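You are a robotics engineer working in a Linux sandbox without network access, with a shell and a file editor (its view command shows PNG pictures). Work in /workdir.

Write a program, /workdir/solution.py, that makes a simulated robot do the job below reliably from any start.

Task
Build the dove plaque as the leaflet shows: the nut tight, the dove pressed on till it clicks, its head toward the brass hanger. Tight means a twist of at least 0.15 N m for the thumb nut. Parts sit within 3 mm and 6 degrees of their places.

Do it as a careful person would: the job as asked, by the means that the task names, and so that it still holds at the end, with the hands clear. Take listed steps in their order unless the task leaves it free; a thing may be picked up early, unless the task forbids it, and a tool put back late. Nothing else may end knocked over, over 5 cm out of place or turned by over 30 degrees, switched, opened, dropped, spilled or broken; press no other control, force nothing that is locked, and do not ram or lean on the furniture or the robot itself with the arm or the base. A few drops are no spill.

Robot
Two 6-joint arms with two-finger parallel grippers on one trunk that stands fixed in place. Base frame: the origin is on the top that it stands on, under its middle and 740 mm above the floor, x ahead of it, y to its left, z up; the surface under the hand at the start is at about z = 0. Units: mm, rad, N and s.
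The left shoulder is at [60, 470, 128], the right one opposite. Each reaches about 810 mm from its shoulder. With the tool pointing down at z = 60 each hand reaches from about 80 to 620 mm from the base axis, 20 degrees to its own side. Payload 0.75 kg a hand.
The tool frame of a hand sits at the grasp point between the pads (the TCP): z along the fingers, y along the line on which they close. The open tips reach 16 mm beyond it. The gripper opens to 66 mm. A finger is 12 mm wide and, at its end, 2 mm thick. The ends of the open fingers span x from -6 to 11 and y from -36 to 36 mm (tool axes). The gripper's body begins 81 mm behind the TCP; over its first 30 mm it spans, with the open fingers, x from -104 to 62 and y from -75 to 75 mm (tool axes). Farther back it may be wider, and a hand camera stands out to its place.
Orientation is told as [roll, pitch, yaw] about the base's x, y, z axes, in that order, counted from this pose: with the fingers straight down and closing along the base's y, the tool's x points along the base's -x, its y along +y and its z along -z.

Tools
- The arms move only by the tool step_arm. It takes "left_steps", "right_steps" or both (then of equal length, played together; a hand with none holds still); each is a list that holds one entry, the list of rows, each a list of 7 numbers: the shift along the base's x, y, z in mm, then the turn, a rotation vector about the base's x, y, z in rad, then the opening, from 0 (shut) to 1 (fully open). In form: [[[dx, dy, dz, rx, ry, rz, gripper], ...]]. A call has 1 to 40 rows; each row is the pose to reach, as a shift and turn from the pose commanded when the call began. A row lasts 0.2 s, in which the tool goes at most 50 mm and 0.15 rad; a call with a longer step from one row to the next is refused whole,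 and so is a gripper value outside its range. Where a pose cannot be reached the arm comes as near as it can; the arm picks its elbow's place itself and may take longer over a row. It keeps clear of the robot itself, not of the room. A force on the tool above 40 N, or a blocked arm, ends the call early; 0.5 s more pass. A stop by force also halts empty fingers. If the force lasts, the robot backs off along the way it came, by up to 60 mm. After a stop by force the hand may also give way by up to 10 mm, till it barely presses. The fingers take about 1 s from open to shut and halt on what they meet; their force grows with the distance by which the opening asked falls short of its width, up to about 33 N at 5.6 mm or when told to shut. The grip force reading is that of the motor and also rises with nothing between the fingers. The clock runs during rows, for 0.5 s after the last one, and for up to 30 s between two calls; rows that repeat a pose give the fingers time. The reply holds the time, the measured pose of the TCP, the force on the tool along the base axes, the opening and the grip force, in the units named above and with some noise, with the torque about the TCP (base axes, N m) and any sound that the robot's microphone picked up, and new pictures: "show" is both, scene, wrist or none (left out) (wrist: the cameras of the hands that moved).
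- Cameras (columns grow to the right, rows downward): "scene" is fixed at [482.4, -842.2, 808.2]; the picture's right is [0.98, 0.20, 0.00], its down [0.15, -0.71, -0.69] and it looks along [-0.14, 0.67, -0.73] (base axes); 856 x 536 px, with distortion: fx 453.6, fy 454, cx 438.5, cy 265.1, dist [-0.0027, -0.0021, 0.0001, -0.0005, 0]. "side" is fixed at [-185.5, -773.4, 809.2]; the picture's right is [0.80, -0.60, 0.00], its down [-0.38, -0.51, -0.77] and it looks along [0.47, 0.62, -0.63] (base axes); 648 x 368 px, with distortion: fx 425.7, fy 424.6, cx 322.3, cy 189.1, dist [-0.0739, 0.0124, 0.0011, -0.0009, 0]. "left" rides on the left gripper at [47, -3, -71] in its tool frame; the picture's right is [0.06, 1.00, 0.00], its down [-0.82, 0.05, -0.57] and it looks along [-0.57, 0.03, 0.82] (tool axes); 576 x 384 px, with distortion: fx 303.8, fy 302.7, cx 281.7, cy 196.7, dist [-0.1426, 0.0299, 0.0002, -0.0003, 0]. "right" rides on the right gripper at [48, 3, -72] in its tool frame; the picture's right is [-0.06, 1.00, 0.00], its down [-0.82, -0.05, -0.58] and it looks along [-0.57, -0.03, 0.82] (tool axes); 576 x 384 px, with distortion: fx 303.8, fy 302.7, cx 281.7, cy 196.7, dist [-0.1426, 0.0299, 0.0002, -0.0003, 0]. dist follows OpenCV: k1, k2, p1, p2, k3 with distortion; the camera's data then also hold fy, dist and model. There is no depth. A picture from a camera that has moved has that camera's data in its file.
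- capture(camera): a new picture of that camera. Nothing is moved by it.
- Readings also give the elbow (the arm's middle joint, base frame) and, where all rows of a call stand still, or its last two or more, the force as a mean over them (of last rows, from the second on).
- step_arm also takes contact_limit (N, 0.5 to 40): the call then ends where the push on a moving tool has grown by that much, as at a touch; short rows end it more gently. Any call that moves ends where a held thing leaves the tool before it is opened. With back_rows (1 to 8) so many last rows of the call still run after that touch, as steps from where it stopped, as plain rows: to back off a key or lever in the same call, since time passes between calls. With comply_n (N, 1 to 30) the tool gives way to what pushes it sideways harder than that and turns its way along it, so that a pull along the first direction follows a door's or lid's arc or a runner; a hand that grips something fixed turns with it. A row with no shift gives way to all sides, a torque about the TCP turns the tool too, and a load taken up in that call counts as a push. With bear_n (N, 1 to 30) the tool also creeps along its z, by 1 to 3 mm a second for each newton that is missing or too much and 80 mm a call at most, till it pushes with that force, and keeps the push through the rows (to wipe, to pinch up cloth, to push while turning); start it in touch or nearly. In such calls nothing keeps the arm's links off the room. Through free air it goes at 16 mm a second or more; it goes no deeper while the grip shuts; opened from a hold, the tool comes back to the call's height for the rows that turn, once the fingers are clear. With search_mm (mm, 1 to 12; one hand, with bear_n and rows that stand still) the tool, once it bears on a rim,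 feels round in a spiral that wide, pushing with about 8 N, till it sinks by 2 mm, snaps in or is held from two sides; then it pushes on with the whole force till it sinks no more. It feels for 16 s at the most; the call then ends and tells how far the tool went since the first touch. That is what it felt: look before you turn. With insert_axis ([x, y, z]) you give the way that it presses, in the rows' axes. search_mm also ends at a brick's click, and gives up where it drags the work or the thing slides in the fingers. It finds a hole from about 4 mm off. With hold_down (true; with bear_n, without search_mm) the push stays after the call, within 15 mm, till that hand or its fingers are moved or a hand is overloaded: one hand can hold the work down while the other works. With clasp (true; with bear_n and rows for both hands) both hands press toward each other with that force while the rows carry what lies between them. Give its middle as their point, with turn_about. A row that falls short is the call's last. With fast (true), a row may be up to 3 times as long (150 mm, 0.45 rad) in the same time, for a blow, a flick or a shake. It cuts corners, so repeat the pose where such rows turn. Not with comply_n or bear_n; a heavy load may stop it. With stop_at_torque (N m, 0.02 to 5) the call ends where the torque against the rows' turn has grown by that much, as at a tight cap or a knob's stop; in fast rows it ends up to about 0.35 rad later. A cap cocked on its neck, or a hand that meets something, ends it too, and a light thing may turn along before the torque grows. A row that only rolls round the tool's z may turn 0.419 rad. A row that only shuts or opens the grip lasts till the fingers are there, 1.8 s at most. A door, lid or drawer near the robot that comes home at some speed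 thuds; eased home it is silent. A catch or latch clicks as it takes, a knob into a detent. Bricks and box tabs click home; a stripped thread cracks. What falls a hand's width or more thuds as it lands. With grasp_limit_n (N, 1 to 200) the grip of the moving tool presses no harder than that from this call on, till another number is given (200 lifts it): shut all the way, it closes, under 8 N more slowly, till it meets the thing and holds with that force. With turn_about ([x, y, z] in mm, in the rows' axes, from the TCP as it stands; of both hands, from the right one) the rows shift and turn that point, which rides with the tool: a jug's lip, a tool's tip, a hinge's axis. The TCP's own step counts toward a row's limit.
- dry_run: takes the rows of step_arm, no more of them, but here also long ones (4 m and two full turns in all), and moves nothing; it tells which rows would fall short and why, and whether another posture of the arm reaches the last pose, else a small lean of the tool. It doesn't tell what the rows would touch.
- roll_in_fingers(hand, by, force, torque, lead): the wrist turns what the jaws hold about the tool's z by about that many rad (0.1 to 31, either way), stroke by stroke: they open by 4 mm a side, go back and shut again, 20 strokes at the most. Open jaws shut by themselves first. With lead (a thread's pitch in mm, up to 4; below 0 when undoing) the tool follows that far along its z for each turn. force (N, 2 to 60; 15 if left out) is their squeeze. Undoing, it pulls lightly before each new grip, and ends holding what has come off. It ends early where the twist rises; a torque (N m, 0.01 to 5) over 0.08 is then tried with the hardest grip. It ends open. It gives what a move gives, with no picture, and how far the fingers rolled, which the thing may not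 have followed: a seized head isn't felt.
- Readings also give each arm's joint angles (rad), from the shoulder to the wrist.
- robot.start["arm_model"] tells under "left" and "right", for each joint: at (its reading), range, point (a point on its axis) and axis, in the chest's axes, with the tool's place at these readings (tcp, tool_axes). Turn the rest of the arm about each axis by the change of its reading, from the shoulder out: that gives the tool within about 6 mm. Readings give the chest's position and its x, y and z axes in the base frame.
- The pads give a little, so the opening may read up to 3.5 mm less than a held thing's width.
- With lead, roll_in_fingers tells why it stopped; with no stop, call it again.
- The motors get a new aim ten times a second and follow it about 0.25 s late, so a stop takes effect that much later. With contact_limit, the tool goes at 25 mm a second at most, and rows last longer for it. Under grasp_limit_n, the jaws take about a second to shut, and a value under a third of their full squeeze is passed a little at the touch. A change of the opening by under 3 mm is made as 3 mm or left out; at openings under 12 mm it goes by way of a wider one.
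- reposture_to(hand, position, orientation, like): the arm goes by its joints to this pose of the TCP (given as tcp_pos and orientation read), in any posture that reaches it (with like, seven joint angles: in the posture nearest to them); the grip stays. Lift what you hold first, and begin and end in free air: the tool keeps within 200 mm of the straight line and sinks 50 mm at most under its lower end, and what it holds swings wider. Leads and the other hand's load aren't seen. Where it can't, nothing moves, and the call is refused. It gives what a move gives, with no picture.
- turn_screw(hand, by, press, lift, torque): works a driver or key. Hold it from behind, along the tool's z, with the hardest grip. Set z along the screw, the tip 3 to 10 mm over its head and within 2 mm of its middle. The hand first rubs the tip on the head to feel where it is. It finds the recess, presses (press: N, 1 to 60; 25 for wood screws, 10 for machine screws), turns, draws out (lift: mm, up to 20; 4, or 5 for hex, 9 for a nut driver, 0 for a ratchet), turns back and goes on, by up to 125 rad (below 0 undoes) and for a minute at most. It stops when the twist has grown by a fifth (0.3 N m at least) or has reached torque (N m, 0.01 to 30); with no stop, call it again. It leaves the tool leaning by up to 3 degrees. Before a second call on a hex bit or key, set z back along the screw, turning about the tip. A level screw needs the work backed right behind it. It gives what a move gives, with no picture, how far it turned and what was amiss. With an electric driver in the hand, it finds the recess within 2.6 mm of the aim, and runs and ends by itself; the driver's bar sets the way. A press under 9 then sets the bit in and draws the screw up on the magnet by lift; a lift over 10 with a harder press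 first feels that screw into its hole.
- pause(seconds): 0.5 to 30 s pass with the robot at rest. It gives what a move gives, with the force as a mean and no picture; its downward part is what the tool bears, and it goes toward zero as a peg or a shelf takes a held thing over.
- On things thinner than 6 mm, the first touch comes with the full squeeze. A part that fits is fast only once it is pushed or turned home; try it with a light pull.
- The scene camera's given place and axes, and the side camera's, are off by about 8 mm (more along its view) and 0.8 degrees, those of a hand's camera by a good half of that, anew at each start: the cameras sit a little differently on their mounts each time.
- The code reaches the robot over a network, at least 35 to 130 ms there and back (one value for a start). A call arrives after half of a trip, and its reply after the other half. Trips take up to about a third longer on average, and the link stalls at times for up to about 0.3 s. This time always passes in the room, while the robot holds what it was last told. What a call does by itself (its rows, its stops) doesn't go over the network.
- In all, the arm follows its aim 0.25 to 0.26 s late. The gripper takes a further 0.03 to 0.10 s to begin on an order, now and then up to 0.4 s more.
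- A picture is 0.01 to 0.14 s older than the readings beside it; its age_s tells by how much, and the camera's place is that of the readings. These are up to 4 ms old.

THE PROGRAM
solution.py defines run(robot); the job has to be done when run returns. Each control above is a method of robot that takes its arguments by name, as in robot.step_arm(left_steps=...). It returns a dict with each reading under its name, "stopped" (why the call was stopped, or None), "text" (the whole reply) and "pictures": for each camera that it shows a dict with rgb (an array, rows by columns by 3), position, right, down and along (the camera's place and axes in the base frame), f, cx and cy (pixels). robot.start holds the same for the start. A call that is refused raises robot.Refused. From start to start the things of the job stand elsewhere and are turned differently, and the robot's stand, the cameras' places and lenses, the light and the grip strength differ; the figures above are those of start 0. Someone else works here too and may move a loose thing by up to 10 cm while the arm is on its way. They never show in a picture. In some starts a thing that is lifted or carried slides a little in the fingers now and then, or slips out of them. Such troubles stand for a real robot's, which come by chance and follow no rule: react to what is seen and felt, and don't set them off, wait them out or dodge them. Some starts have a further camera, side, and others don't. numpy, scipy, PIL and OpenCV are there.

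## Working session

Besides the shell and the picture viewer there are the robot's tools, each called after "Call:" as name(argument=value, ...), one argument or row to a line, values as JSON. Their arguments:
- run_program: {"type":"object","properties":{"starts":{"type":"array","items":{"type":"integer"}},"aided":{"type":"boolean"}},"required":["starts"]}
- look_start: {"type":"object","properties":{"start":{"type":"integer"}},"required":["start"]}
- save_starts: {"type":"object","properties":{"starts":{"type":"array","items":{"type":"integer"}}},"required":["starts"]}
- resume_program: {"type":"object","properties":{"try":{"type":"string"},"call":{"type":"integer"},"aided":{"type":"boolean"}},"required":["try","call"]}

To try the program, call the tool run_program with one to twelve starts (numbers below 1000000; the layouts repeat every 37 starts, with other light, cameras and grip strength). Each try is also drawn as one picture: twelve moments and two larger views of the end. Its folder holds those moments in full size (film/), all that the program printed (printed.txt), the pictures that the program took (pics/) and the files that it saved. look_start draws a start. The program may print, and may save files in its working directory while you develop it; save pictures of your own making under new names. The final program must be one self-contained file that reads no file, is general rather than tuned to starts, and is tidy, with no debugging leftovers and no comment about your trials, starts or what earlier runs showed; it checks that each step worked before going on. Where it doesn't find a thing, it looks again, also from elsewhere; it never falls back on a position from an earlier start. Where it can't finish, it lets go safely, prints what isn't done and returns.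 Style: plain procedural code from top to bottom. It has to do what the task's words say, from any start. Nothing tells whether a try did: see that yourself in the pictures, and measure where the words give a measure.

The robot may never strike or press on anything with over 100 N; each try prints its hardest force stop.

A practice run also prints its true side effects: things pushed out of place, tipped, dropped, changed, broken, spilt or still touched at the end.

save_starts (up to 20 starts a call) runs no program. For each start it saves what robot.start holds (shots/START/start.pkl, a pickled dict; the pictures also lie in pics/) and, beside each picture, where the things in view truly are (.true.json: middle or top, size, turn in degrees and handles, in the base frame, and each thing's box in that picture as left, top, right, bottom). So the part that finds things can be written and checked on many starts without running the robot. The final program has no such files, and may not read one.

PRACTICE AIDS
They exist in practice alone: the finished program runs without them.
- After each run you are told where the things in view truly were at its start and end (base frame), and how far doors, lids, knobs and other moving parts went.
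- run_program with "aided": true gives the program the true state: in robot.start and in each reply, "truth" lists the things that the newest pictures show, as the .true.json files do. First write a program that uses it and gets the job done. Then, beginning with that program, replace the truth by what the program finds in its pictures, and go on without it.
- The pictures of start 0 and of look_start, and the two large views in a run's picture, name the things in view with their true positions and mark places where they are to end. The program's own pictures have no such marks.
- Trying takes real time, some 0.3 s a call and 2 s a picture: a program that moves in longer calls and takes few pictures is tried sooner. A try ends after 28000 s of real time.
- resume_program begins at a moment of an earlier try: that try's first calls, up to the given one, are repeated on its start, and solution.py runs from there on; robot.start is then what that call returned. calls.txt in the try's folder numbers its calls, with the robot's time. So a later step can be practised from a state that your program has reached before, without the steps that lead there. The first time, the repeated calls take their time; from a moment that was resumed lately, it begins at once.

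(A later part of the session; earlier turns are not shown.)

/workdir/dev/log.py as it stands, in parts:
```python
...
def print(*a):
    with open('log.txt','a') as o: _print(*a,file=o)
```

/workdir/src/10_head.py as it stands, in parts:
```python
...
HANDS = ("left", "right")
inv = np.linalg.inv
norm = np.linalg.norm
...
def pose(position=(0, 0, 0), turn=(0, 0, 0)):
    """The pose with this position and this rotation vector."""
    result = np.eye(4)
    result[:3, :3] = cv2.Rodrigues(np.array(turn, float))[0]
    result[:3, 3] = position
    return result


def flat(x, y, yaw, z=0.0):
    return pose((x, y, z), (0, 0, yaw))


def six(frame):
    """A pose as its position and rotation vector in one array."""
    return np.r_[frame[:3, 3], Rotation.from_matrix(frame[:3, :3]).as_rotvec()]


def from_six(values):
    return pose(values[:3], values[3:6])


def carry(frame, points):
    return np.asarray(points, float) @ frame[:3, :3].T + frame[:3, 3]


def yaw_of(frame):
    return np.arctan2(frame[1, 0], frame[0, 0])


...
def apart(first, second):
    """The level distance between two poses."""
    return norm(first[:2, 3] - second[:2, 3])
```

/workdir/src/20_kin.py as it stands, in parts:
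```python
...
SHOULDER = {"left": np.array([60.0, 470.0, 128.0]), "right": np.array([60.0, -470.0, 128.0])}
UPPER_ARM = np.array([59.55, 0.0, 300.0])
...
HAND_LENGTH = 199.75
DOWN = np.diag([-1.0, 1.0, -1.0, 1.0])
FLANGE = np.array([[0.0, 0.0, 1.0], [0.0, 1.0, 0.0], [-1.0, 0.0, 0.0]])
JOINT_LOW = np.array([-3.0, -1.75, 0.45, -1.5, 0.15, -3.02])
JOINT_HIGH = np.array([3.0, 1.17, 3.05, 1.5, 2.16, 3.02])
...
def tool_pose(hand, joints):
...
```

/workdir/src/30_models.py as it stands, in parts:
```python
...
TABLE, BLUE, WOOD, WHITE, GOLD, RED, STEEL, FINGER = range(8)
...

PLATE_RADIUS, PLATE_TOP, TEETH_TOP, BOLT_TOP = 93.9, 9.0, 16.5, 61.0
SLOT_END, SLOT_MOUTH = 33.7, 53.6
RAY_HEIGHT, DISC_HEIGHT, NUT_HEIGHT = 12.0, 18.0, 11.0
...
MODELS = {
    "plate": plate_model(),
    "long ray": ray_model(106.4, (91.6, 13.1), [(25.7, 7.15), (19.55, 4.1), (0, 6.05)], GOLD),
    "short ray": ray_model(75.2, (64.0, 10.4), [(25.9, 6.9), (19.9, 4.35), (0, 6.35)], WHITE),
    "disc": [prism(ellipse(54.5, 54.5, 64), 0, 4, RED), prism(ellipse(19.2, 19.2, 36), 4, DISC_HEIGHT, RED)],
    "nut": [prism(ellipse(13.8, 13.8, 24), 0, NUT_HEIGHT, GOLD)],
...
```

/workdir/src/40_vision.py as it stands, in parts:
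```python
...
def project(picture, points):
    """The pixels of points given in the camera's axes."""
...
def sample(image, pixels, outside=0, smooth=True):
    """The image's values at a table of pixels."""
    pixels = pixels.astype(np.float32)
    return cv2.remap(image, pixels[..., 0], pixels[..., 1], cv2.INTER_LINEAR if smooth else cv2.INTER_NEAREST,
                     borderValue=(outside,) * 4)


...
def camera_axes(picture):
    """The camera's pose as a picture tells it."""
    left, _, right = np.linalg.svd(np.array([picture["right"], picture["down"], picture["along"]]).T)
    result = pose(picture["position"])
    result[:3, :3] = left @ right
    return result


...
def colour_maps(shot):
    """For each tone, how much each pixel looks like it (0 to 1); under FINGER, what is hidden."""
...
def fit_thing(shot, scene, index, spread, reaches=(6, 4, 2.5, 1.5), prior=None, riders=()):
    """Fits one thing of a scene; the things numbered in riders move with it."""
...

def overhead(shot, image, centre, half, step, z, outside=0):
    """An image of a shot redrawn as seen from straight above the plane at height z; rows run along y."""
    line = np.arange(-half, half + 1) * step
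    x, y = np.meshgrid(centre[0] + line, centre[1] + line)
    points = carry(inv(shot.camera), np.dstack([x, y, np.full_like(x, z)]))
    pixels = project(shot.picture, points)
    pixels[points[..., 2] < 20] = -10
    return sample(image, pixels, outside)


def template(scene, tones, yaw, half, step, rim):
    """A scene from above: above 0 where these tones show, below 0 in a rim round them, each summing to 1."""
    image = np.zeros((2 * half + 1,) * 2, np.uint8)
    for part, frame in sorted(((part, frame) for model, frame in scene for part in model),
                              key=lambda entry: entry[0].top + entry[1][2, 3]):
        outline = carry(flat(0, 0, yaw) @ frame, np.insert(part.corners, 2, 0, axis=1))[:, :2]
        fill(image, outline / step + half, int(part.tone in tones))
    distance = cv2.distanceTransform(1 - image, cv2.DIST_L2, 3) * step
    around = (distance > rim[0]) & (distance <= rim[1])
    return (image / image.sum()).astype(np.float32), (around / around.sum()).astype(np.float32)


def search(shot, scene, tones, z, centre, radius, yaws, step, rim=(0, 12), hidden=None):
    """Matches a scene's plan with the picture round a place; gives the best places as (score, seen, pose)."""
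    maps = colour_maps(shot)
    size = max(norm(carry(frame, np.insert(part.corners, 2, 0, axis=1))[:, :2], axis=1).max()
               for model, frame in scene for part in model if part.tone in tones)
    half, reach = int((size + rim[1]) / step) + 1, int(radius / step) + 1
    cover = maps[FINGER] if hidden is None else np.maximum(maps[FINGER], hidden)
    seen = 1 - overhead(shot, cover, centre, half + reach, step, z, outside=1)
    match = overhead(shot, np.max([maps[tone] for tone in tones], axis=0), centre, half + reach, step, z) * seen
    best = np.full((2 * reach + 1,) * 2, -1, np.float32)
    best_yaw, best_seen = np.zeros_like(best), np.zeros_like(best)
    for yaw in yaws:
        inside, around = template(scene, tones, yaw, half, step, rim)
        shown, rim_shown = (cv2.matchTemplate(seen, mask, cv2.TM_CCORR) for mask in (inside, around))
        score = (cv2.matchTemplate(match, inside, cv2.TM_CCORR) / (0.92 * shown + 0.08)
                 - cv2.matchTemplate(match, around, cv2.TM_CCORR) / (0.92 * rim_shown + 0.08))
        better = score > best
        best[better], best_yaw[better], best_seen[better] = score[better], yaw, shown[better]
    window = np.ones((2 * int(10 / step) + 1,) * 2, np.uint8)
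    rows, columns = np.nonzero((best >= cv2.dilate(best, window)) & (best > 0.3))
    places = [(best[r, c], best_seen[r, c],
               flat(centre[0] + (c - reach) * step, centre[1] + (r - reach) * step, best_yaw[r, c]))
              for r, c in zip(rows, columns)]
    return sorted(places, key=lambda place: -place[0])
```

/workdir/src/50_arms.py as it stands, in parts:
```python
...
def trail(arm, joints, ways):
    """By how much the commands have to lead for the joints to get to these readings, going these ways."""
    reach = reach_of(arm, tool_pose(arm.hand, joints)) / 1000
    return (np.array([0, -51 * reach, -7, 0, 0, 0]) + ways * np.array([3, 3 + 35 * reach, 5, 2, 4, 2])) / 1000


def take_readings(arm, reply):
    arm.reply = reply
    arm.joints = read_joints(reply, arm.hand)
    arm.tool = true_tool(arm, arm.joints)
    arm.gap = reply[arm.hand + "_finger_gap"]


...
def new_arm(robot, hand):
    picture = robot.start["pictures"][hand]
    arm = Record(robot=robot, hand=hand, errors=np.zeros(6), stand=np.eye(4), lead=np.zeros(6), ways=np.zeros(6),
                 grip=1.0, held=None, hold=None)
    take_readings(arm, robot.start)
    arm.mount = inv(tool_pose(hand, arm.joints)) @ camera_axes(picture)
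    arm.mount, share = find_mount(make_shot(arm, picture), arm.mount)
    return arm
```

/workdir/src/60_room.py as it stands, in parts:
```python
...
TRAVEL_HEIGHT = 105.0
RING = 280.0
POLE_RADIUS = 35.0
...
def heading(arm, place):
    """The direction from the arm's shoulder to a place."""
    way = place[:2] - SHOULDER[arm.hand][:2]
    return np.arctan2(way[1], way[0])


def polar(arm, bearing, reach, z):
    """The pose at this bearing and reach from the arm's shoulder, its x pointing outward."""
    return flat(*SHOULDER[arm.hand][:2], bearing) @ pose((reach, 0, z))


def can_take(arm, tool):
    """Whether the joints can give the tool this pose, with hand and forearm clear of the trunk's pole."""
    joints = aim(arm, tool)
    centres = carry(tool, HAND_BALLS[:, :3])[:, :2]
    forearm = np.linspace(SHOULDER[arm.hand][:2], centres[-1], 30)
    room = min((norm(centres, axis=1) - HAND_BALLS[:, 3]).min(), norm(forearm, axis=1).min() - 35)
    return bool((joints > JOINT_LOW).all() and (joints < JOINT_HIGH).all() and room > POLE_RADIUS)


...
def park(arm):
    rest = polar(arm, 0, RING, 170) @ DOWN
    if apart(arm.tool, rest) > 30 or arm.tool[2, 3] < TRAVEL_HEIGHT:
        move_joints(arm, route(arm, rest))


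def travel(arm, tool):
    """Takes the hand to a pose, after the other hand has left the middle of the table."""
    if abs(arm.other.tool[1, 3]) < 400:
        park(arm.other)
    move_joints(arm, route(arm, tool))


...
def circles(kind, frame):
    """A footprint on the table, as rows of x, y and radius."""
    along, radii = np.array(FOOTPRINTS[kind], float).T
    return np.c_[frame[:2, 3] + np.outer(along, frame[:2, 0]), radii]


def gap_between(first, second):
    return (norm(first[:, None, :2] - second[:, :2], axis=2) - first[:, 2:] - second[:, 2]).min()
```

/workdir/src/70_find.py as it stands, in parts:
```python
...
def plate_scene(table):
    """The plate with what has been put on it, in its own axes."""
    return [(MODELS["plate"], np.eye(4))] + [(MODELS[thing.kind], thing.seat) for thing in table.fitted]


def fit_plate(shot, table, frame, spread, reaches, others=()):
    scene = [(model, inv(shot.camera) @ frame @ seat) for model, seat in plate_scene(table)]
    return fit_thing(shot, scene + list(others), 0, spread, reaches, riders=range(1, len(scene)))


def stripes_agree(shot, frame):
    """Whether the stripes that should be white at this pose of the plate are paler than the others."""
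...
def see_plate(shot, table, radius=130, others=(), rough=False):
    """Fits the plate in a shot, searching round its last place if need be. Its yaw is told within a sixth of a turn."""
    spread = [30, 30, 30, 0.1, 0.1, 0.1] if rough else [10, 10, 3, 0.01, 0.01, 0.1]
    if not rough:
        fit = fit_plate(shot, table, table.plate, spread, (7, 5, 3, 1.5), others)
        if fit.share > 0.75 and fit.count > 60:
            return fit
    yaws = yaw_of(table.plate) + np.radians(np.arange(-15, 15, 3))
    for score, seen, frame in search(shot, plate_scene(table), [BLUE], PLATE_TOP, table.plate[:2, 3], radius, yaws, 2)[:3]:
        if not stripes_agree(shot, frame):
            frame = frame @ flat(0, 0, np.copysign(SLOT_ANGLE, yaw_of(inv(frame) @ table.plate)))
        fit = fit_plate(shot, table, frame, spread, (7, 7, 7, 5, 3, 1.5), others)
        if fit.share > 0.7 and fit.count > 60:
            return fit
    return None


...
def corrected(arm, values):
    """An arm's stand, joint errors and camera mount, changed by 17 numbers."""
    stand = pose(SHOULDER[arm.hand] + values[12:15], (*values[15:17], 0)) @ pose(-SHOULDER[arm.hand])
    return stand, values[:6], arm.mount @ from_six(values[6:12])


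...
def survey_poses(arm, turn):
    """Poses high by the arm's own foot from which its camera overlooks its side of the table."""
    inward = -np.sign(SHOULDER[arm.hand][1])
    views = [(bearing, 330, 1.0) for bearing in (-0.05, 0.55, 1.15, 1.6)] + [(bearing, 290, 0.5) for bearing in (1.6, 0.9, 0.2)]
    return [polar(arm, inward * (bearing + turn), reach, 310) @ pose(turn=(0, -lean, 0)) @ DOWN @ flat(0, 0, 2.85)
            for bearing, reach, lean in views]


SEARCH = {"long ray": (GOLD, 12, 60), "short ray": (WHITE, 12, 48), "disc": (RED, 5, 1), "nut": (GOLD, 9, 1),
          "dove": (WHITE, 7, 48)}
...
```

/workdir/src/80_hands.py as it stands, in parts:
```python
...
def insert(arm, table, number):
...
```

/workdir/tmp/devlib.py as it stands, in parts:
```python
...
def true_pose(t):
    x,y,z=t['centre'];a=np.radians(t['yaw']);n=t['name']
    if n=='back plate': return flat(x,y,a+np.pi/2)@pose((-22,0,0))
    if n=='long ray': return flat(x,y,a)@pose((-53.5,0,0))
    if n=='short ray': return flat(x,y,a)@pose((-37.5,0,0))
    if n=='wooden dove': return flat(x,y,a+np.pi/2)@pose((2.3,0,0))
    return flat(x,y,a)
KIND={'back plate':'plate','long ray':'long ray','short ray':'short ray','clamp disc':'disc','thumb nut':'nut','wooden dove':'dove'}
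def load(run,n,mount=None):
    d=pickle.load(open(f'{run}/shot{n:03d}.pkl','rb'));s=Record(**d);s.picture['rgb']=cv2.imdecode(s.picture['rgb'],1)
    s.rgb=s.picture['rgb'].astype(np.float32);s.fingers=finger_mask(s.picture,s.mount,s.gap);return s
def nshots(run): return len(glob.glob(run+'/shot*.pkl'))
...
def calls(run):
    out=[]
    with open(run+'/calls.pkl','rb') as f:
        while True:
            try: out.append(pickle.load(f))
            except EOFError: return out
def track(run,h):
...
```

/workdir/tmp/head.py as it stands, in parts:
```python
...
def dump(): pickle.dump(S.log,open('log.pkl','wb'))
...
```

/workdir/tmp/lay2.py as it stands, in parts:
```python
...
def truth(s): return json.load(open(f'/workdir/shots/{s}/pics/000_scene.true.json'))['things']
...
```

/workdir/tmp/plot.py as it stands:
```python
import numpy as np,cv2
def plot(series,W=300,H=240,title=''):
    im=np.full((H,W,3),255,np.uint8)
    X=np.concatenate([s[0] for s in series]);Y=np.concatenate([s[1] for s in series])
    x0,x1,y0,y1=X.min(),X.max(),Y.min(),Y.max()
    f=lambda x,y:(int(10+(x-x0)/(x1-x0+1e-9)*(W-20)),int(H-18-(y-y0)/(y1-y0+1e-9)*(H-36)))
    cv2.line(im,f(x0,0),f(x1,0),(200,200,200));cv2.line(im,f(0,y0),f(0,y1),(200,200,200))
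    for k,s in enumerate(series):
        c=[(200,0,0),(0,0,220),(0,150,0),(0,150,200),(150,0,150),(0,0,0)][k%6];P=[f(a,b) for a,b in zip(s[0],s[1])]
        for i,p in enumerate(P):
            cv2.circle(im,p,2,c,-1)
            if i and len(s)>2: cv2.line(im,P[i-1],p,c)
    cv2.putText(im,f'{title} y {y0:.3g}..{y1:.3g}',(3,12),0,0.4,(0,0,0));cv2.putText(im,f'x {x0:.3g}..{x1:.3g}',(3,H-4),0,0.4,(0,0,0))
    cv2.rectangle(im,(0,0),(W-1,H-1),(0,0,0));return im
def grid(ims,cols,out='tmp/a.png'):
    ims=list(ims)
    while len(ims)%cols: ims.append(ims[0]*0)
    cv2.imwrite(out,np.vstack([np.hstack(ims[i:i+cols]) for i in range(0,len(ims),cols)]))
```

View /workdir/tmp/a.png

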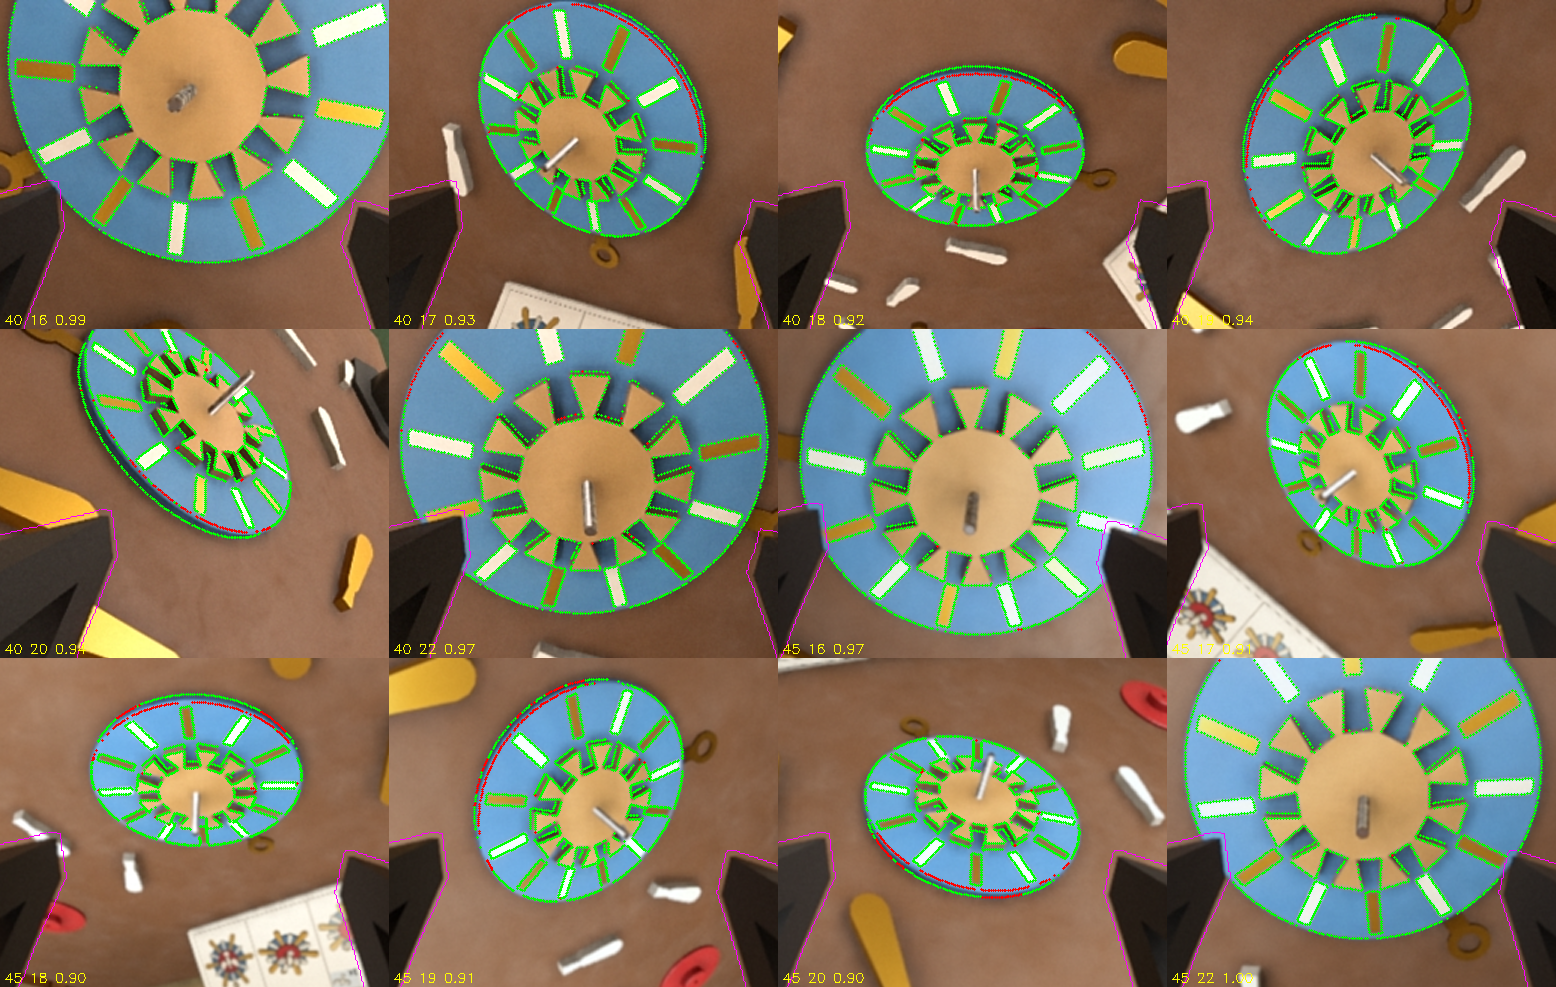

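```bash
cd /workdir && cat >> tmp/devlib.py <<'E'
def cload(run,n):
    s=load(run,n);S,E,M=pickle.load(open(run+'/cal.pkl','rb'))[s.hand];s.cam0=s.camera;s.camera=S@tool_pose(s.hand,s.joints+E)@M;return s
K6=np.array([1,1,1,1e3,1e3,1e3])
E
cat > tmp/g3.py <<'E'
exec(open('/workdir/tmp/devlib.py').read())
out={}
for run in sorted(glob.glob('runs/014_*')):
    V=[]
    for n in range(16,nshots(run)):
        s=cload(run,n);P=true_pose(s.truth[0]);t=Record(plate=P,fitted=[])
        f=fit_plate(s,t,P,[30,30,30,.1,.1,.1],(7,5,3,1.5));s.camera=s.cam0;g=see_plate(s,t,rough=True)
        if g is None or norm(six(inv(g.frame)@f.frame)*K6)>5:
            c=search(s, plate_scene(t), [BLUE], PLATE_TOP, P[:2, 3], 130, yaw_of(P) + np.radians(np.arange(-15, 15, 3)), 2)[:2]
            print(run,n,f.share,None if g is None else six(inv(g.frame)@f.frame)*K6,[(round(a,2),six(inv(s.camera@f.frame)@F)*K6,stripes_agree(s,F)) for a,b,F in c])
        if f.share>.8: V.append((s.hand,s.joints,s.mount,f,P))
    out[run]=V
pickle.dump(out,open('tmp/g3.pkl','wb'))
E
python3 tmp/g3.py; cat > tmp/g4.py <<'E'
exec(open('/workdir/tmp/devlib.py').read())
for run,V in pickle.load(open('tmp/g3.pkl','rb')).items():
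  for h in HANDS:
    D=[v for v in V if v[0]==h];a=Record(hand=h,mount=D[0][2])
    W=[np.linalg.cholesky(inv(0.5*inv(v[3].information)+np.diag([.3**2]*3+[.0015**2]*3))).T for v in D]
    o=[]
    for extra in ([1e-6,1e-6],[.02,1e-6],[1e-6,.02]):
        sp=np.array([0.025, 0.015, 0.015, 0.04, 0.03, 0.04] + [0.8] * 3 + [0.006] * 3 + [4, 4, 3, 0.006, 0.006]+[1,1,.01]+extra)
        def res(u):
            x=u*sp;S,E,M=corrected(a,x);r=[u]
            for v,w in zip(D,W):
                F=v[3].frame.copy();F[:3,3]*=1+x[20]+x[21]*norm(F[:3,3])/300
                r.append(w@six(inv(S@tool_pose(h,v[1]+E)@M@F)@v[4]@flat(*x[17:20])))
            return np.concatenate(r)
        s=least_squares(res,np.zeros(22));o.append('%.1f %s'%(s.cost,(s.x*sp)[[8,20,21]]*[1,100,100]))
    print(run[-2:],h[0],*o)
E
python3 tmp/g4.py
```

```text
runs/014_start40 18 0.9169701383831027 None []
runs/014_start40 19 0.9388440860215054 None []
37 l 6.5 [0.32 0.   0.  ] 6.3 [0.   0.11 0.  ] 6.3 [ 0.03 -0.    0.07]
37 r 8.0 [0.59 0.   0.  ] 6.5 [-0.26  0.32  0.  ] 6.4 [-0.22 -0.    0.2 ]
38 l 8.4 [0.25 0.   0.  ] 7.6 [-0.3   0.23  0.  ] 7.5 [-0.2  -0.    0.14]
38 r 8.5 [0.94 0.   0.  ] 7.3 [0.07 0.31 0.  ] 7.4 [0.19 0.   0.19]
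39 l 18.5 [1.08 0.   0.  ] 14.0 [-0.35  0.54  0.  ] 14.0 [-0.21  0.    0.33]
39 r 25.9 [1. 0. 0.] 25.0 [0.21 0.26 0.  ] 25.0 [0.31 0.   0.17]
40 l 78.9 [1.41 0.   0.  ] 78.6 [1.08 0.14 0.  ] 78.1 [ 1.04 -0.    0.14]
40 r 7.6 [0.56 0.   0.  ] 7.3 [ 0.12  0.16 -0.  ] 7.4 [0.24 0.   0.09]
41 l 6.2 [0.46 0.   0.  ] 5.1 [-0.22  0.28  0.  ] 4.9 [-0.08 -0.    0.17]
41 r 10.2 [0.72 0.   0.  ] 9.0 [-0.19  0.32  0.  ] 9.0 [-0.09  0.    0.21]
42 l 14.4 [1.26 0.   0.  ] 11.9 [-0.11  0.49  0.  ] 12.0 [0.13 0.   0.33]
42 r 7.7 [0.54 0.   0.  ] 7.2 [ 0.05  0.18 -0.  ] 7.3 [0.14 0.   0.1 ]
43 l 14.2 [0.58 0.   0.  ] 13.8 [ 0.21  0.15 -0.  ] 14.0 [0.36 0.   0.06]
43 r 11.4 [0.47 0.   0.  ] 11.4 [0.27 0.07 0.  ] 11.4 [ 0.28 -0.    0.04]
44 l 10.0 [0.35 0.   0.  ] 9.4 [ 0.07  0.24 -0.  ] 9.5 [0.14 0.   0.12]
44 r 30.2 [1.27 0.   0.  ] 28.8 [ 0.26  0.34 -0.  ] 29.3 [0.57 0.   0.18]
45 l 30.6 [1.59 0.   0.  ] 28.6 [ 0.36  0.42 -0.  ] 29.0 [0.6  0.   0.26]
45 r 15.3 [0.78 0.   0.  ] 12.5 [-0.22  0.41  0.  ] 12.7 [0.07 0.   0.22]
46 l 9.9 [0.94 0.   0.  ] 8.1 [-0.16  0.38  0.  ] 8.0 [-0.06  0.    0.26]
46 r 15.6 [0.73 0.   0.  ] 11.8 [-0.55  0.51  0.  ] 11.5 [-0.31 -0.    0.3 ]
47 l 18.9 [1.33 0.   0.  ] 13.0 [-0.41  0.66  0.  ] 12.7 [-0.25 -0.    0.41]
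47 r 15.1 [0.83 0.   0.  ] 13.8 [-0.12  0.34 -0.  ] 14.0 [0.08 0.   0.22]
58 l 11.6 [0.46 0.   0.  ] 10.7 [ 0.23  0.27 -0.  ] 10.9 [0.32 0.   0.11]
58 r 15.4 [0.33 0.   0.  ] 14.7 [-0.36  0.3   0.  ] 14.4 [-0.27 -0.    0.25]
```

```bash
cd /workdir && cat > tmp/g5.py <<'E'
exec(open('/workdir/tmp/devlib.py').read())
def grav(h,q):
    def U(q):
        T=tool_pose(h,q);return carry(T,(8,0,-100))[2]
    return np.array([(U(q+d)-U(q))/1e-4 for d in np.eye(6)*1e-4])
names=['none']+[f'gain{i+1}' for i in range(6)]+[f'comp{i+1}' for i in (1,2,3,4)]+[f'back{i+1}' for i in (3,4)]+['tx','ty','tz','ax','ay']
R=[]
for run,V in pickle.load(open('tmp/g3.pkl','rb')).items():
  for h in HANDS:
    D=[v for v in V if v[0]==h];a=Record(hand=h,mount=D[0][2]);G=[grav(h,v[1]) for v in D]
    W=[np.linalg.cholesky(inv(0.5*inv(v[3].information)+np.diag([.3**2]*3+[.0015**2]*3))).T for v in D]
    sp=np.array([0.025, 0.015, 0.015, 0.04, 0.03, 0.04] + [0.8] * 3 + [0.006] * 3 + [4, 4, 3, 0.006, 0.006]+[1,1,.01]+[.02]*6+[3e-5,3e-5,2e-4,2e-4,.02,.02,5,5,5,.03,.03])
    def res(u):
        x=u*sp;S,E,M=corrected(a,x);r=[u];e=x[20:]
        for v,w,g in zip(D,W,G):
            F=v[3].frame.copy();F[:3,3]*=1.003
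            q=v[1]+E+e[:6]*(v[1]-D[-1][1])+np.r_[0,e[6:10],0]*g+np.r_[0,0,0,e[10:12],0]*np.tanh(g/10)
            r.append(w@six(inv(S@tool_pose(h,q)@pose(e[12:15],(*e[15:17],0))@M@F)@v[4]@flat(*x[17:20])))
        return np.concatenate(r)
    s=least_squares(lambda u:res(np.r_[u,np.zeros(17)]),np.zeros(20));u=np.r_[s.x,np.zeros(17)];r=res(u);J=np.array([(res(u+d)-r)*1e4 for d in np.eye(37)*1e-4]).T
    c=[s.cost]+[np.linalg.lstsq(J[:,list(range(20))+[k]],r,rcond=None)[1][0]/2 for k in range(20,37)];R.append(c)
    if s.cost>20:
        k=np.argmin(c);print(run[-2:],h,np.round(c),names[k],-np.linalg.lstsq(J[:,list(range(20))+[k+19]],r,rcond=None)[0][-1]*sp[k+19])
print(dict(zip(names,np.sum(R,0).round().tolist())))
E
python3 tmp/g5.py
```

```text
39 right [25. 25. 20. 21. 23. 25. 25. 20. 22. 25. 24. 25. 25. 25. 25. 25. 25. 25.] gain2 0.0031780545828491696
40 left [79. 75. 78. 78. 79. 75. 79. 74. 79. 79. 78. 77. 78. 79. 79. 78. 79. 79.] comp2 1.217637518070966e-05
44 right [29. 29. 26. 25. 28. 27. 29. 27. 27. 29. 29. 29. 27. 29. 29. 28. 29. 29.] gain3 -0.0024139510114870957
45 left [29. 28. 25. 23. 29. 26. 29. 26. 27. 29. 29. 29. 27. 29. 29. 28. 28. 29.] gain3 -0.0031152182040466566
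{'none': 369.0, 'gain1': 360.0, 'gain2': 351.0, 'gain3': 348.0, 'gain4': 359.0, 'gain5': 354.0, 'gain6': 366.0, 'comp2': 352.0, 'comp3': 357.0, 'comp4': 366.0, 'comp5': 361.0, 'back4': 365.0, 'back5': 359.0, 'tx': 367.0, 'ty': 367.0, 'tz': 363.0, 'ax': 363.0, 'ay': 361.0}
```

```bash
cd /workdir && cat > tmp/g6.py <<'E'
exec(open('/workdir/tmp/devlib.py').read())
VV=pickle.load(open('tmp/g3.pkl','rb'))
for st,h in ((40,'left'),(44,'right')):
    run=f'runs/014_start{st}';C=calls(run)
    for n in range(16,nshots(run)):
        s=cload(run,n)
        if s.hand!=h: continue
        P=true_pose(s.truth[0]);f=fit_plate(s,Record(fitted=[]),P,[30,30,30,.1,.1,.1],(7,5,3,1.5));F=f.frame.copy();F[:3,3]*=1.003
        print(n,six(inv(tool_pose(h,s.joints)@NOM[h])@camera_axes(s.picture))*K6,s.joints,six(inv(P)@s.camera@F)*K6,s.picture['age_s'],s.truth[0]['centre'])
print(s.picture['right'],s.picture['position'])
E
python3 tmp/g6.py
```

```text
16 [-0.38 -0.03 -0.37 -1.58  0.65 -0.49] [-1.11  0.82  0.5   0.02  1.64 -2.44] [-6.1   1.79  0.66 -4.06  1.1  -3.09] 0.084 [371.0, -60.0, 31.0]
17 [-0.21  0.06 -0.02 -0.78  1.78  0.71] [-1.25 -0.03  1.69  0.1   0.93 -1.39] [-5.08  3.24 -0.32  0.35  0.31  3.7 ] 0.089 [371.0, -60.0, 31.0]
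18 [-0.14  0.39 -0.01  0.99  2.67  0.36] [-1.09 -0.27  1.88 -0.02  0.97  0.03] [-5.02  1.79  1.27 -1.38 -0.26  1.23] 0.083 [371.0, -60.0, 31.0]
19 [-0.15 -0.05 -0.03  0.88  0.61 -0.12] [-0.96 -0.01  1.66 -0.1   0.95  1.39] [-5.92  1.54  0.05 -0.97 -0.77  1.63] 0.106 [371.0, -60.0, 31.0]
20 [-0.12 -0.06 -0.36 -1.71 -0.45 -0.68] [-0.27  0.22  2.1  -1.48  1.19 -1.61] [-6.32  3.1  -0.18  0.15 -0.82 -2.11] 0.101 [371.0, -60.0, 31.0]
21 [-0.17 -0.14 -0.3  -0.49 -0.67 -0.97] [-1.01  0.7   0.8  -0.    1.35  2.42] [-7.67  3.56 -1.94 -0.98  1.35 -1.06] 0.082 [371.0, -60.0, 31.0]
22 [-0.37 -0.12 -0.31  1.84  2.41  0.68] [-1.1   0.63  0.85  0.    1.46  0.  ] [-5.86  3.77 -1.35  1.48  0.13 -0.04] 0.106 [371.0, -60.0, 31.0]
22 [-0.55 -0.66  0.1  -0.51  0.49  0.71] [ 0.76  0.64  0.8   0.01  1.7  -2.43] [ 1.31 -3.76 -1.02 -1.22 -2.88 -5.77] 0.029 [432.0, -114.0, 31.0]
23 [-0.14 -0.38 -0.11  3.74 -1.03  1.72] [ 0.6  -0.42  2.07  0.15  0.95 -1.47] [ 1.59 -2.34 -0.52  1.32 -0.23 -2.85] 0.039 [432.0, -114.0, 31.0]
24 [ 0.14 -0.06 -0.48 -0.29 -1.08 -1.86] [ 0.82 -0.66  2.16 -0.01  1.07  0.01] [ 2.37 -3.76 -0.82 -1.87  0.97 -6.73] 0.042 [432.0, -114.0, 31.0]
25 [ 0.22 -0.2  -0.07 -2.61 -0.79 -1.58] [ 1.04 -0.44  2.07 -0.14  0.97  1.47] [ 1.95 -2.68 -0.2   0.86  0.71 -4.65] 0.038 [432.0, -114.0, 31.0]
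26 [-0.19 -0.   -0.77 -0.65  1.29 -3.51] [ 1.06 -1.12  2.8  -0.57  0.42 -2.74] [ 2.15 -3.06 -1.47 -2.03  1.08 -7.85] 0.028 [432.0, -114.0, 31.0]
27 [ 0.19 -0.42 -0.23 -1.23 -0.84  0.52] [0.83 0.53 1.06 0.   1.57 2.42] [ 1.51 -3.38 -0.52  2.96 -1.34 -5.16] 0.034 [432.0, -114.0, 31.0]
28 [-0.23 -0.4  -0.38 -1.89 -2.12 -2.29] [ 0.82  0.39  1.22 -0.01  1.52  0.  ] [ 1.17 -3.36 -0.69 -0.63  3.12 -6.47] 0.027 [432.0, -114.0, 31.0]
[-0.69  0.72 -0.01] [ 345.3 -157.3  241.8]
```

```bash
cd /workdir && cat > tmp/g5.py <<'E'
exec(open('/workdir/tmp/devlib.py').read())
def fk(h,q,e):
    e=e.reshape(-1,6)*[5,5,5,.02,.02,.02];T=pose(SHOULDER[h])@from_six(e[0])@pose(turn=(0,0,q[0]))@from_six(e[1])@pose(turn=(0,q[1],0))@pose(UPPER_ARM)@from_six(e[2])@pose(turn=(0,q[2]-np.pi/2,0))@pose((300,0,0))@from_six(e[3])
    T=T@pose(turn=(q[3],0,0))@from_six(e[4])@pose(turn=(0,q[4],0))@from_six(e[5])@pose(turn=(q[5],0,0));F=np.eye(4);F[:3,:3]=FLANGE
    return T@F@pose((0,0,HAND_LENGTH))@from_six(e[6])
names=['none']+[f'{k}{c}' for k in range(7) for c in 'xyzabc']+[f'way{i+1}' for i in range(6)]+['fz','fx']
R=[]
for run,V in pickle.load(open('tmp/g3.pkl','rb')).items():
  for h in HANDS:
    D=[v for v in V if v[0]==h];a=Record(hand=h,mount=D[0][2]);tr=track(run,h)
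    G=[min(tr,key=lambda t:norm(t[2]-v[1])) for v in D];G=np.array([g[1]-g[2] for g in G]);G=(G-G.mean(0))/G.std(0)
    W=[np.linalg.cholesky(inv(0.5*inv(v[3].information)+np.diag([.3**2]*3+[.0015**2]*3))).T for v in D]
    sp=np.array([0.025, 0.015, 0.015, 0.04, 0.03, 0.04] + [0.8] * 3 + [0.006] * 3 + [4, 4, 3, 0.006, 0.006]+[1,1,.01]+[1]*42+[.005]*6+[.02]*2);N=len(sp)
    def res(u):
        x=u*sp;S,E,M=corrected(a,x);r=[u];e=x[20:]
        for v,w,g in zip(D,W,G):
            F=v[3].frame.copy();F[:3,3]*=1.003;F[2,3]*=1+e[48];F[0,3]*=1+e[49]
            r.append(w@six(inv(S@fk(h,v[1]+E+g*e[42:48],e[:42])@M@F)@v[4]@flat(*x[17:20])))
        return np.concatenate(r)
    s=least_squares(lambda u:res(np.r_[u,np.zeros(N-20)]),np.zeros(20));u=np.r_[s.x,np.zeros(N-20)];r=res(u);J=np.array([(res(u+d)-r)*1e4 for d in np.eye(N)*1e-4]).T
    c=[s.cost]+[np.linalg.lstsq(J[:,list(range(20))+[k]],r,rcond=None)[1][0]/2 for k in range(20,N)];R.append(c)
    if s.cost>20: print(run[-2:],h,round(s.cost),[(names[k],round(c[k])) for k in np.argsort(c)[:6]]);print(r[N:].reshape(-1,6)) if s.cost>50 else 0
c=np.sum(R,0);print(c[0],[(names[k],round(c[k])) for k in np.argsort(c)[:10]])
E
python3 tmp/g5.py
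```

```text
39 right 25 [('way3', 14), ('3b', 18), ('4z', 19), ('3z', 19), ('way4', 21), ('way1', 21)]
40 left 79 [('way2', 67), ('5c', 72), ('2a', 73), ('2c', 74), ('3b', 75), ('3z', 75)]
[[-0.78  6.05 -4.75  1.96 -0.11  2.04]
 [-2.01 -1.8   0.51  0.45 -0.29 -1.91]
 [-1.19  1.42 -2.05  0.39 -0.43 -0.32]
 [-0.14  0.83  0.7  -0.42  0.02 -0.97]
 [-0.13 -0.49 -0.45  0.63  0.5   0.35]
 [ 3.74 -2.19  3.79 -0.18 -0.21  0.51]
 [ 0.42 -3.56  2.32 -1.03 -0.78  0.2 ]]
44 right 29 [('4y', 23), ('5y', 23), ('way2', 24), ('way3', 25), ('1a', 26), ('fx', 26)]
45 left 29 [('way3', 14), ('4y', 21), ('5y', 21), ('2a', 25), ('way5', 25), ('way2', 26)]
368.9644691148156 [('way3', 325), ('way2', 340), ('4y', 347), ('5y', 347), ('3b', 349), ('4z', 350), ('3z', 351), ('2c', 352), ('2a', 352), ('way5', 353)]
```

```bash
cd /workdir && python3 - <<'E'
s=open('src/30_models.py').read()
s=s.replace("= 93.9, 9.0, 16.5, 61.0","= 94.2, 9.0, 16.5, 61.0").replace("= 33.7, 53.6","= 33.8, 53.75").replace("58.85","59.0").replace("90.1","90.4")
open('src/30_models.py','w').write(s)
s=open('src/50_arms.py').read()
s=s.replace('''stand=np.eye(4), lead=np.zeros(6), ways=np.zeros(6),
                 grip=1.0, held=None, hold=None)
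    take_readings(arm, robot.start)
''','''stand=np.eye(4), ways=np.zeros(6), grip=1.0, held=None)
    take_readings(arm, robot.start)
    arm.lead = trail(arm, arm.joints, arm.ways)
''')
open('src/50_arms.py','w').write(s)
s=open('src/60_room.py').read()
s=s.replace('''    return bool((joints > JOINT_LOW).all() and (joints < JOINT_HIGH).all() and room > POLE_RADIUS)''','''    wrist = carry(inv(polar(arm, heading(arm, tool[:3, 3]), 0, 0)) @ tool, (0, 0, -HAND_LENGTH))
    return bool((joints > JOINT_LOW).all() and (joints < JOINT_HIGH).all() and room > POLE_RADIUS and wrist[0] > 80)''')
s=s.replace("rest = polar(arm, 0, RING, 170) @ DOWN","rest = polar(arm, -0.6 * np.sign(SHOULDER[arm.hand][1]), 210, 170) @ DOWN")
s=s.replace("if abs(arm.other.tool[1, 3]) < 400:","if abs(arm.other.tool[1, 3]) < 330:")
s=s.replace("RING = 280.0","RING = 250.0")
open('src/60_room.py','w').write(s)
s=open('src/40_vision.py').read()
i=s.index('def overhead');j=s.index('def template')
s=s[:i]+'''def sharpness(shot, points):
    """How finely a shot resolves a level surface at these points."""
    return shot.camera[2, 3] * (100 / norm(points - shot.camera[:3, 3], axis=-1)) ** 3


def overhead(shots, tone, centre, half, step, z):
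    """The plane at height z from straight above, its rows running along y: where it has a tone, and where it is seen."""
    line = np.arange(-half, half + 1) * step
    x, y = np.meshgrid(centre[0] + line, centre[1] + line)
    plane = np.dstack([x, y, np.full_like(x, z)])
    match, seen, weight = np.zeros((3, *x.shape), np.float32)
    for shot in shots:
        maps, points = colour_maps(shot), carry(inv(shot.camera), plane).astype(np.float32)
        pixels = project(shot.picture, points)
        shown = (1 - sample(maps[FINGER], pixels, outside=1)) * (points[..., 2] > 20)
        trust = shown * sharpness(shot, plane)
        match += trust * sample(maps[tone], pixels)
        weight += trust
        seen = np.maximum(seen, shown)
    return seen * match / (weight + 1e-6), seen


'''+s[j:]
s=s.replace("def template(scene, tones, yaw","def template(scene, tone, yaw").replace("int(part.tone in tones))","int(part.tone == tone))").replace('"""A scene from above: above 0 where these tones show, below 0 in a rim round them, each summing to 1."""','"""A scene from above as two masks, each summing to 1: where a tone shows, and a rim round that."""')
i=s.index('def search')
s=s[:i]+'''def search(shots, scene, tone, z, centre, radius, yaws, step, rim):
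    """Matches a scene's plan with the pictures round a place; gives the best places as (score, pose)."""
    size = max(norm(carry(frame, np.insert(part.corners, 2, 0, axis=1))[:, :2], axis=1).max()
               for model, frame in scene for part in model if part.tone == tone)
    half, reach = int((size + rim[1]) / step) + 1, int(radius / step) + 1
    match, seen = overhead(shots, tone, centre, half + reach, step, z)
    best = np.full((2 * reach + 1,) * 2, -1, np.float32)
    best_yaw = np.zeros_like(best)
    for yaw in yaws:
        inside, around = (cv2.matchTemplate(match, mask, cv2.TM_CCORR)
                          / (0.92 * cv2.matchTemplate(seen, mask, cv2.TM_CCORR) + 0.08)
                          for mask in template(scene, tone, yaw, half, step, rim))
        better = inside - around > best
        best[better], best_yaw[better] = (inside - around)[better], yaw
    window = np.ones((2 * int(12 / step) + 1,) * 2, np.uint8)
    rows, columns = np.nonzero((best >= cv2.dilate(best, window)) & (best > 0.25))
    places = [(best[r, c], flat(centre[0] + (c - reach) * step, centre[1] + (r - reach) * step, best_yaw[r, c]))
              for r, c in zip(rows, columns)]
    return sorted(places, key=lambda place: -place[0])


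'''
open('src/40_vision.py','w').write(s)
s=open('src/70_find.py').read()
s=s.replace("for score, seen, frame in search(shot, plate_scene(table), [BLUE], PLATE_TOP, table.plate[:2, 3], radius, yaws, 2)[:3]:","for _, frame in search([shot], plate_scene(table), BLUE, PLATE_TOP, table.plate[:2, 3], radius, yaws, 2, (0, 12))[:3]:")
s=s.replace("[(bearing, 330, 1.0) for bearing in (-0.05, 0.55, 1.15, 1.6)] + [(bearing, 290, 0.5) for bearing in (1.6, 0.9, 0.2)]","[(bearing, 275, 1.0) for bearing in (1.6, 1.1, 0.55, 0.0)] + [(bearing, 260, 0.55) for bearing in (0.2, 0.9, 1.7)]")
i=s.index('SEARCH = ')
s=s[:i]+'''# For each kind of loose thing: how many there are, its tone, the height of its face and in how many turns it is sought.
KINDS = {"long ray": (6, GOLD, 10, 48), "short ray": (6, WHITE, 10, 40), "disc": (1, RED, 5, 1), "nut": (1, GOLD, 8, 1),
         "dove": (1, WHITE, 7, 40)}
LYING = [10, 10, 1, 0.005, 0.005, 0.2]


def best_views(shots, kind, frame):
    """The shots that show a place best, three at most."""
    outline = carry(frame, np.insert(MODELS[kind][0].corners, 2, 8, axis=1))
    shown = [1 - sample(colour_maps(shot)[FINGER], project(shot.picture, carry(inv(shot.camera), outline))[None], 1).mean()
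             for shot in shots]
    merit = np.array([share ** 3 * sharpness(shot, frame[:3, 3]) for shot, share in zip(shots, shown)])
    return [shots[index] for index in np.argsort(-merit)[:3] if merit[index] >= 0.3 * merit.max()]


def sightings(shots, kind, centre, radius, step):
    """Where things of a kind seem to lie on the table round a place, each with a merit of 1 at best."""
    count, tone, z, turns = KINDS[kind]
    yaws = np.arange(turns) * 2 * np.pi / turns
    found = []
    for score, frame in search(shots, [(MODELS[kind], np.eye(4))], tone, z, centre, radius, yaws, step, (3, 12))[:3 * count + 5]:
        fits = [(fit_thing(shot, [(MODELS[kind], inv(shot.camera) @ frame)], 0, LYING), shot)
                for shot in best_views(shots, kind, frame)]
        fit, shot = max(fits, key=lambda pair: pair[0].count)
        share = np.mean([fit.share for fit, _ in fits])
        found.append(Record(kind=kind, frame=shot.camera @ fit.frame, merit=(score + share) / 2, score=score, share=share))
    return found


'''
open('src/70_find.py','w').write(s)
E
cat > tmp/g7.py <<'E'
exec(open('/workdir/tmp/devlib.py').read())
def one(run):
    S=[cload(run,n) for n in range(2,16)];t0=time.time()
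    import json;tr=json.load(open(f'shots/{int(run.split("start")[1])%37}/pics/000_scene.true.json'))['things']
    F=sorted([t for k in KINDS for t in sightings(S,k,(300,0),700,3)],key=lambda t:-t.merit);keep=[];P=true_pose(tr[0])
    for t in F:
        c=circles(t.kind,t.frame)
        if all(gap_between(c,circles(o.kind,o.frame))>-6 for o in keep+[Record(kind='plate',frame=P)]): keep.append(t)
    o=f'{run[-2:]} {time.time()-t0:.0f}s'
    for k in KINDS:
        T=[true_pose(t) for t in tr if KIND[t['name']]==k]
        ok=lambda t:any(apart(t.frame,x)<18 and (k in('nut','disc') or abs(yaw_of(inv(x)@t.frame))<.2) for x in T)
        g=[t for t in keep if t.kind==k and ok(t)];b=[t for t in keep if t.kind==k and not ok(t)]
        f=lambda t:'%.2f+%.2f'%(t.score,t.share)
        o+=f' | {k[:4]} {len(g)} '+(f(g[-1]) if g else '')+' / '+(f(b[0]) if b else '')
    return o
from multiprocessing import Pool
cv2.setNumThreads(1)
for o in Pool(2).imap(one,sorted(glob.glob('runs/014_*'))): print(o)
E
OMP_NUM_THREADS=1 python3 tmp/g7.py
```

```text
37 6s | long 6 0.71+0.96 / 0.45+0.88 | shor 6 0.86+0.88 / 0.65+0.64 | disc 1 0.97+0.99 / 0.28+0.38 | nut 1 0.93+0.96 / 0.58+0.53 | dove 1 0.87+1.00 / 0.39+0.23
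38 6s | long 5 0.46+0.97 / 0.34+0.31 | shor 6 0.89+0.85 / 0.83+0.43 | disc 1 0.98+0.76 /  | nut 1 0.91+0.98 / 0.54+0.54 | dove 1 0.89+0.96 / 0.39+0.23
39 6s | long 6 0.46+0.91 /  | shor 6 0.90+0.85 / 0.73+0.74 | disc 1 0.96+0.94 /  | nut 1 0.93+0.98 / 0.55+0.62 | dove 1 0.81+0.88 / 0.38+0.19
40 6s | long 6 0.91+0.78 / 0.36+0.45 | shor 6 0.83+0.86 / 0.49+0.49 | disc 1 0.95+0.83 / 0.25+0.25 | nut 1 0.91+0.94 / 0.59+0.63 | dove 1 0.79+0.93 / 0.31+0.19
41 5s | long 6 0.48+0.99 / 0.34+0.58 | shor 6 0.92+0.73 / 0.85+0.80 | disc 1 0.98+0.89 / 0.41+0.50 | nut 1 0.93+0.97 /  | dove 1 0.93+0.88 / 0.37+0.25
42 6s | long 6 0.85+0.87 / 0.29+0.74 | shor 6 0.90+0.71 / 0.58+0.37 | disc 1 0.92+0.72 /  | nut 1 0.77+0.99 / 0.58+0.61 | dove 1 0.85+0.78 / 0.36+0.37
43 5s | long 6 0.81+0.81 / 0.30+0.60 | shor 6 0.82+0.67 / 0.78+0.41 | disc 1 0.96+0.61 / 0.27+0.31 | nut 1 0.86+0.95 / 0.52+0.36 | dove 1 0.88+0.96 / 0.43+0.25
44 6s | long 5 0.88+0.94 / 0.35+0.72 | shor 6 0.87+0.84 / 0.57+0.58 | disc 1 0.98+0.92 /  | nut 1 0.90+0.93 /  | dove 1 0.86+0.96 / 0.38+0.25
45 5s | long 6 0.55+0.78 /  | shor 6 0.87+0.77 / 0.55+0.53 | disc 1 0.96+0.80 /  | nut 1 0.80+0.97 /  | dove 1 0.88+0.88 / 0.48+0.27
46 6s | long 6 0.36+0.80 /  | shor 6 0.83+0.79 / 0.64+0.77 | disc 1 0.94+0.70 /  | nut 1 0.90+0.96 /  | dove 1 0.87+0.99 / 0.55+0.41
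47 6s | long 6 0.39+0.95 / 0.31+0.37 | shor 6 0.85+0.73 / 0.77+0.41 | disc 1 0.95+0.67 /  | nut 1 0.94+1.00 / 0.53+0.51 | dove 1 0.89+0.96 / 0.42+0.19
58 5s | long 5 0.68+0.87 / 0.33+0.42 | shor 6 0.63+0.64 / 0.64+0.48 | disc 1 0.90+0.71 / 0.35+0.42 | nut 1 0.75+0.98 /  | dove 1 0.88+0.90 / 0.43+0.36
```

```bash
cd /workdir && cat > tmp/g8.py <<'E'
exec(open('/workdir/tmp/devlib.py').read())
ims=[]
for run in sys.argv[1:]:
    S=[cload(run,n) for n in range(2,16)]
    m=[overhead(S,t,(300,0),233,3,10)[0] for t in (WHITE,GOLD)]
    for s in S:
        for c in range(3): s.maps[20+c]=s.rgb[...,2-c].copy()
    rgb=np.dstack([overhead(S,20+c,(300,0),233,3,10)[0] for c in range(3)]).astype(np.uint8)
    mm=(np.dstack([m[0],m[1]*.8+m[0]*.2,m[1]])*255).astype(np.uint8)
    for k in KINDS:
        for t in sightings(S,k,(300,0),700,3):
            if t.merit>.58:
                p=(carry(t.frame,np.insert(MODELS[k][0].corners,2,0,axis=1))[:,:2]-(300,0))/3+233
                cv2.polylines(mm,[p.astype(np.int32)],True,(255,255,255))
    ims+=[rgb,mm]
grid(ims,4)
E
python3 tmp/g8.py runs/014_start{38,41,44,58}
```

```text
(no output)
```

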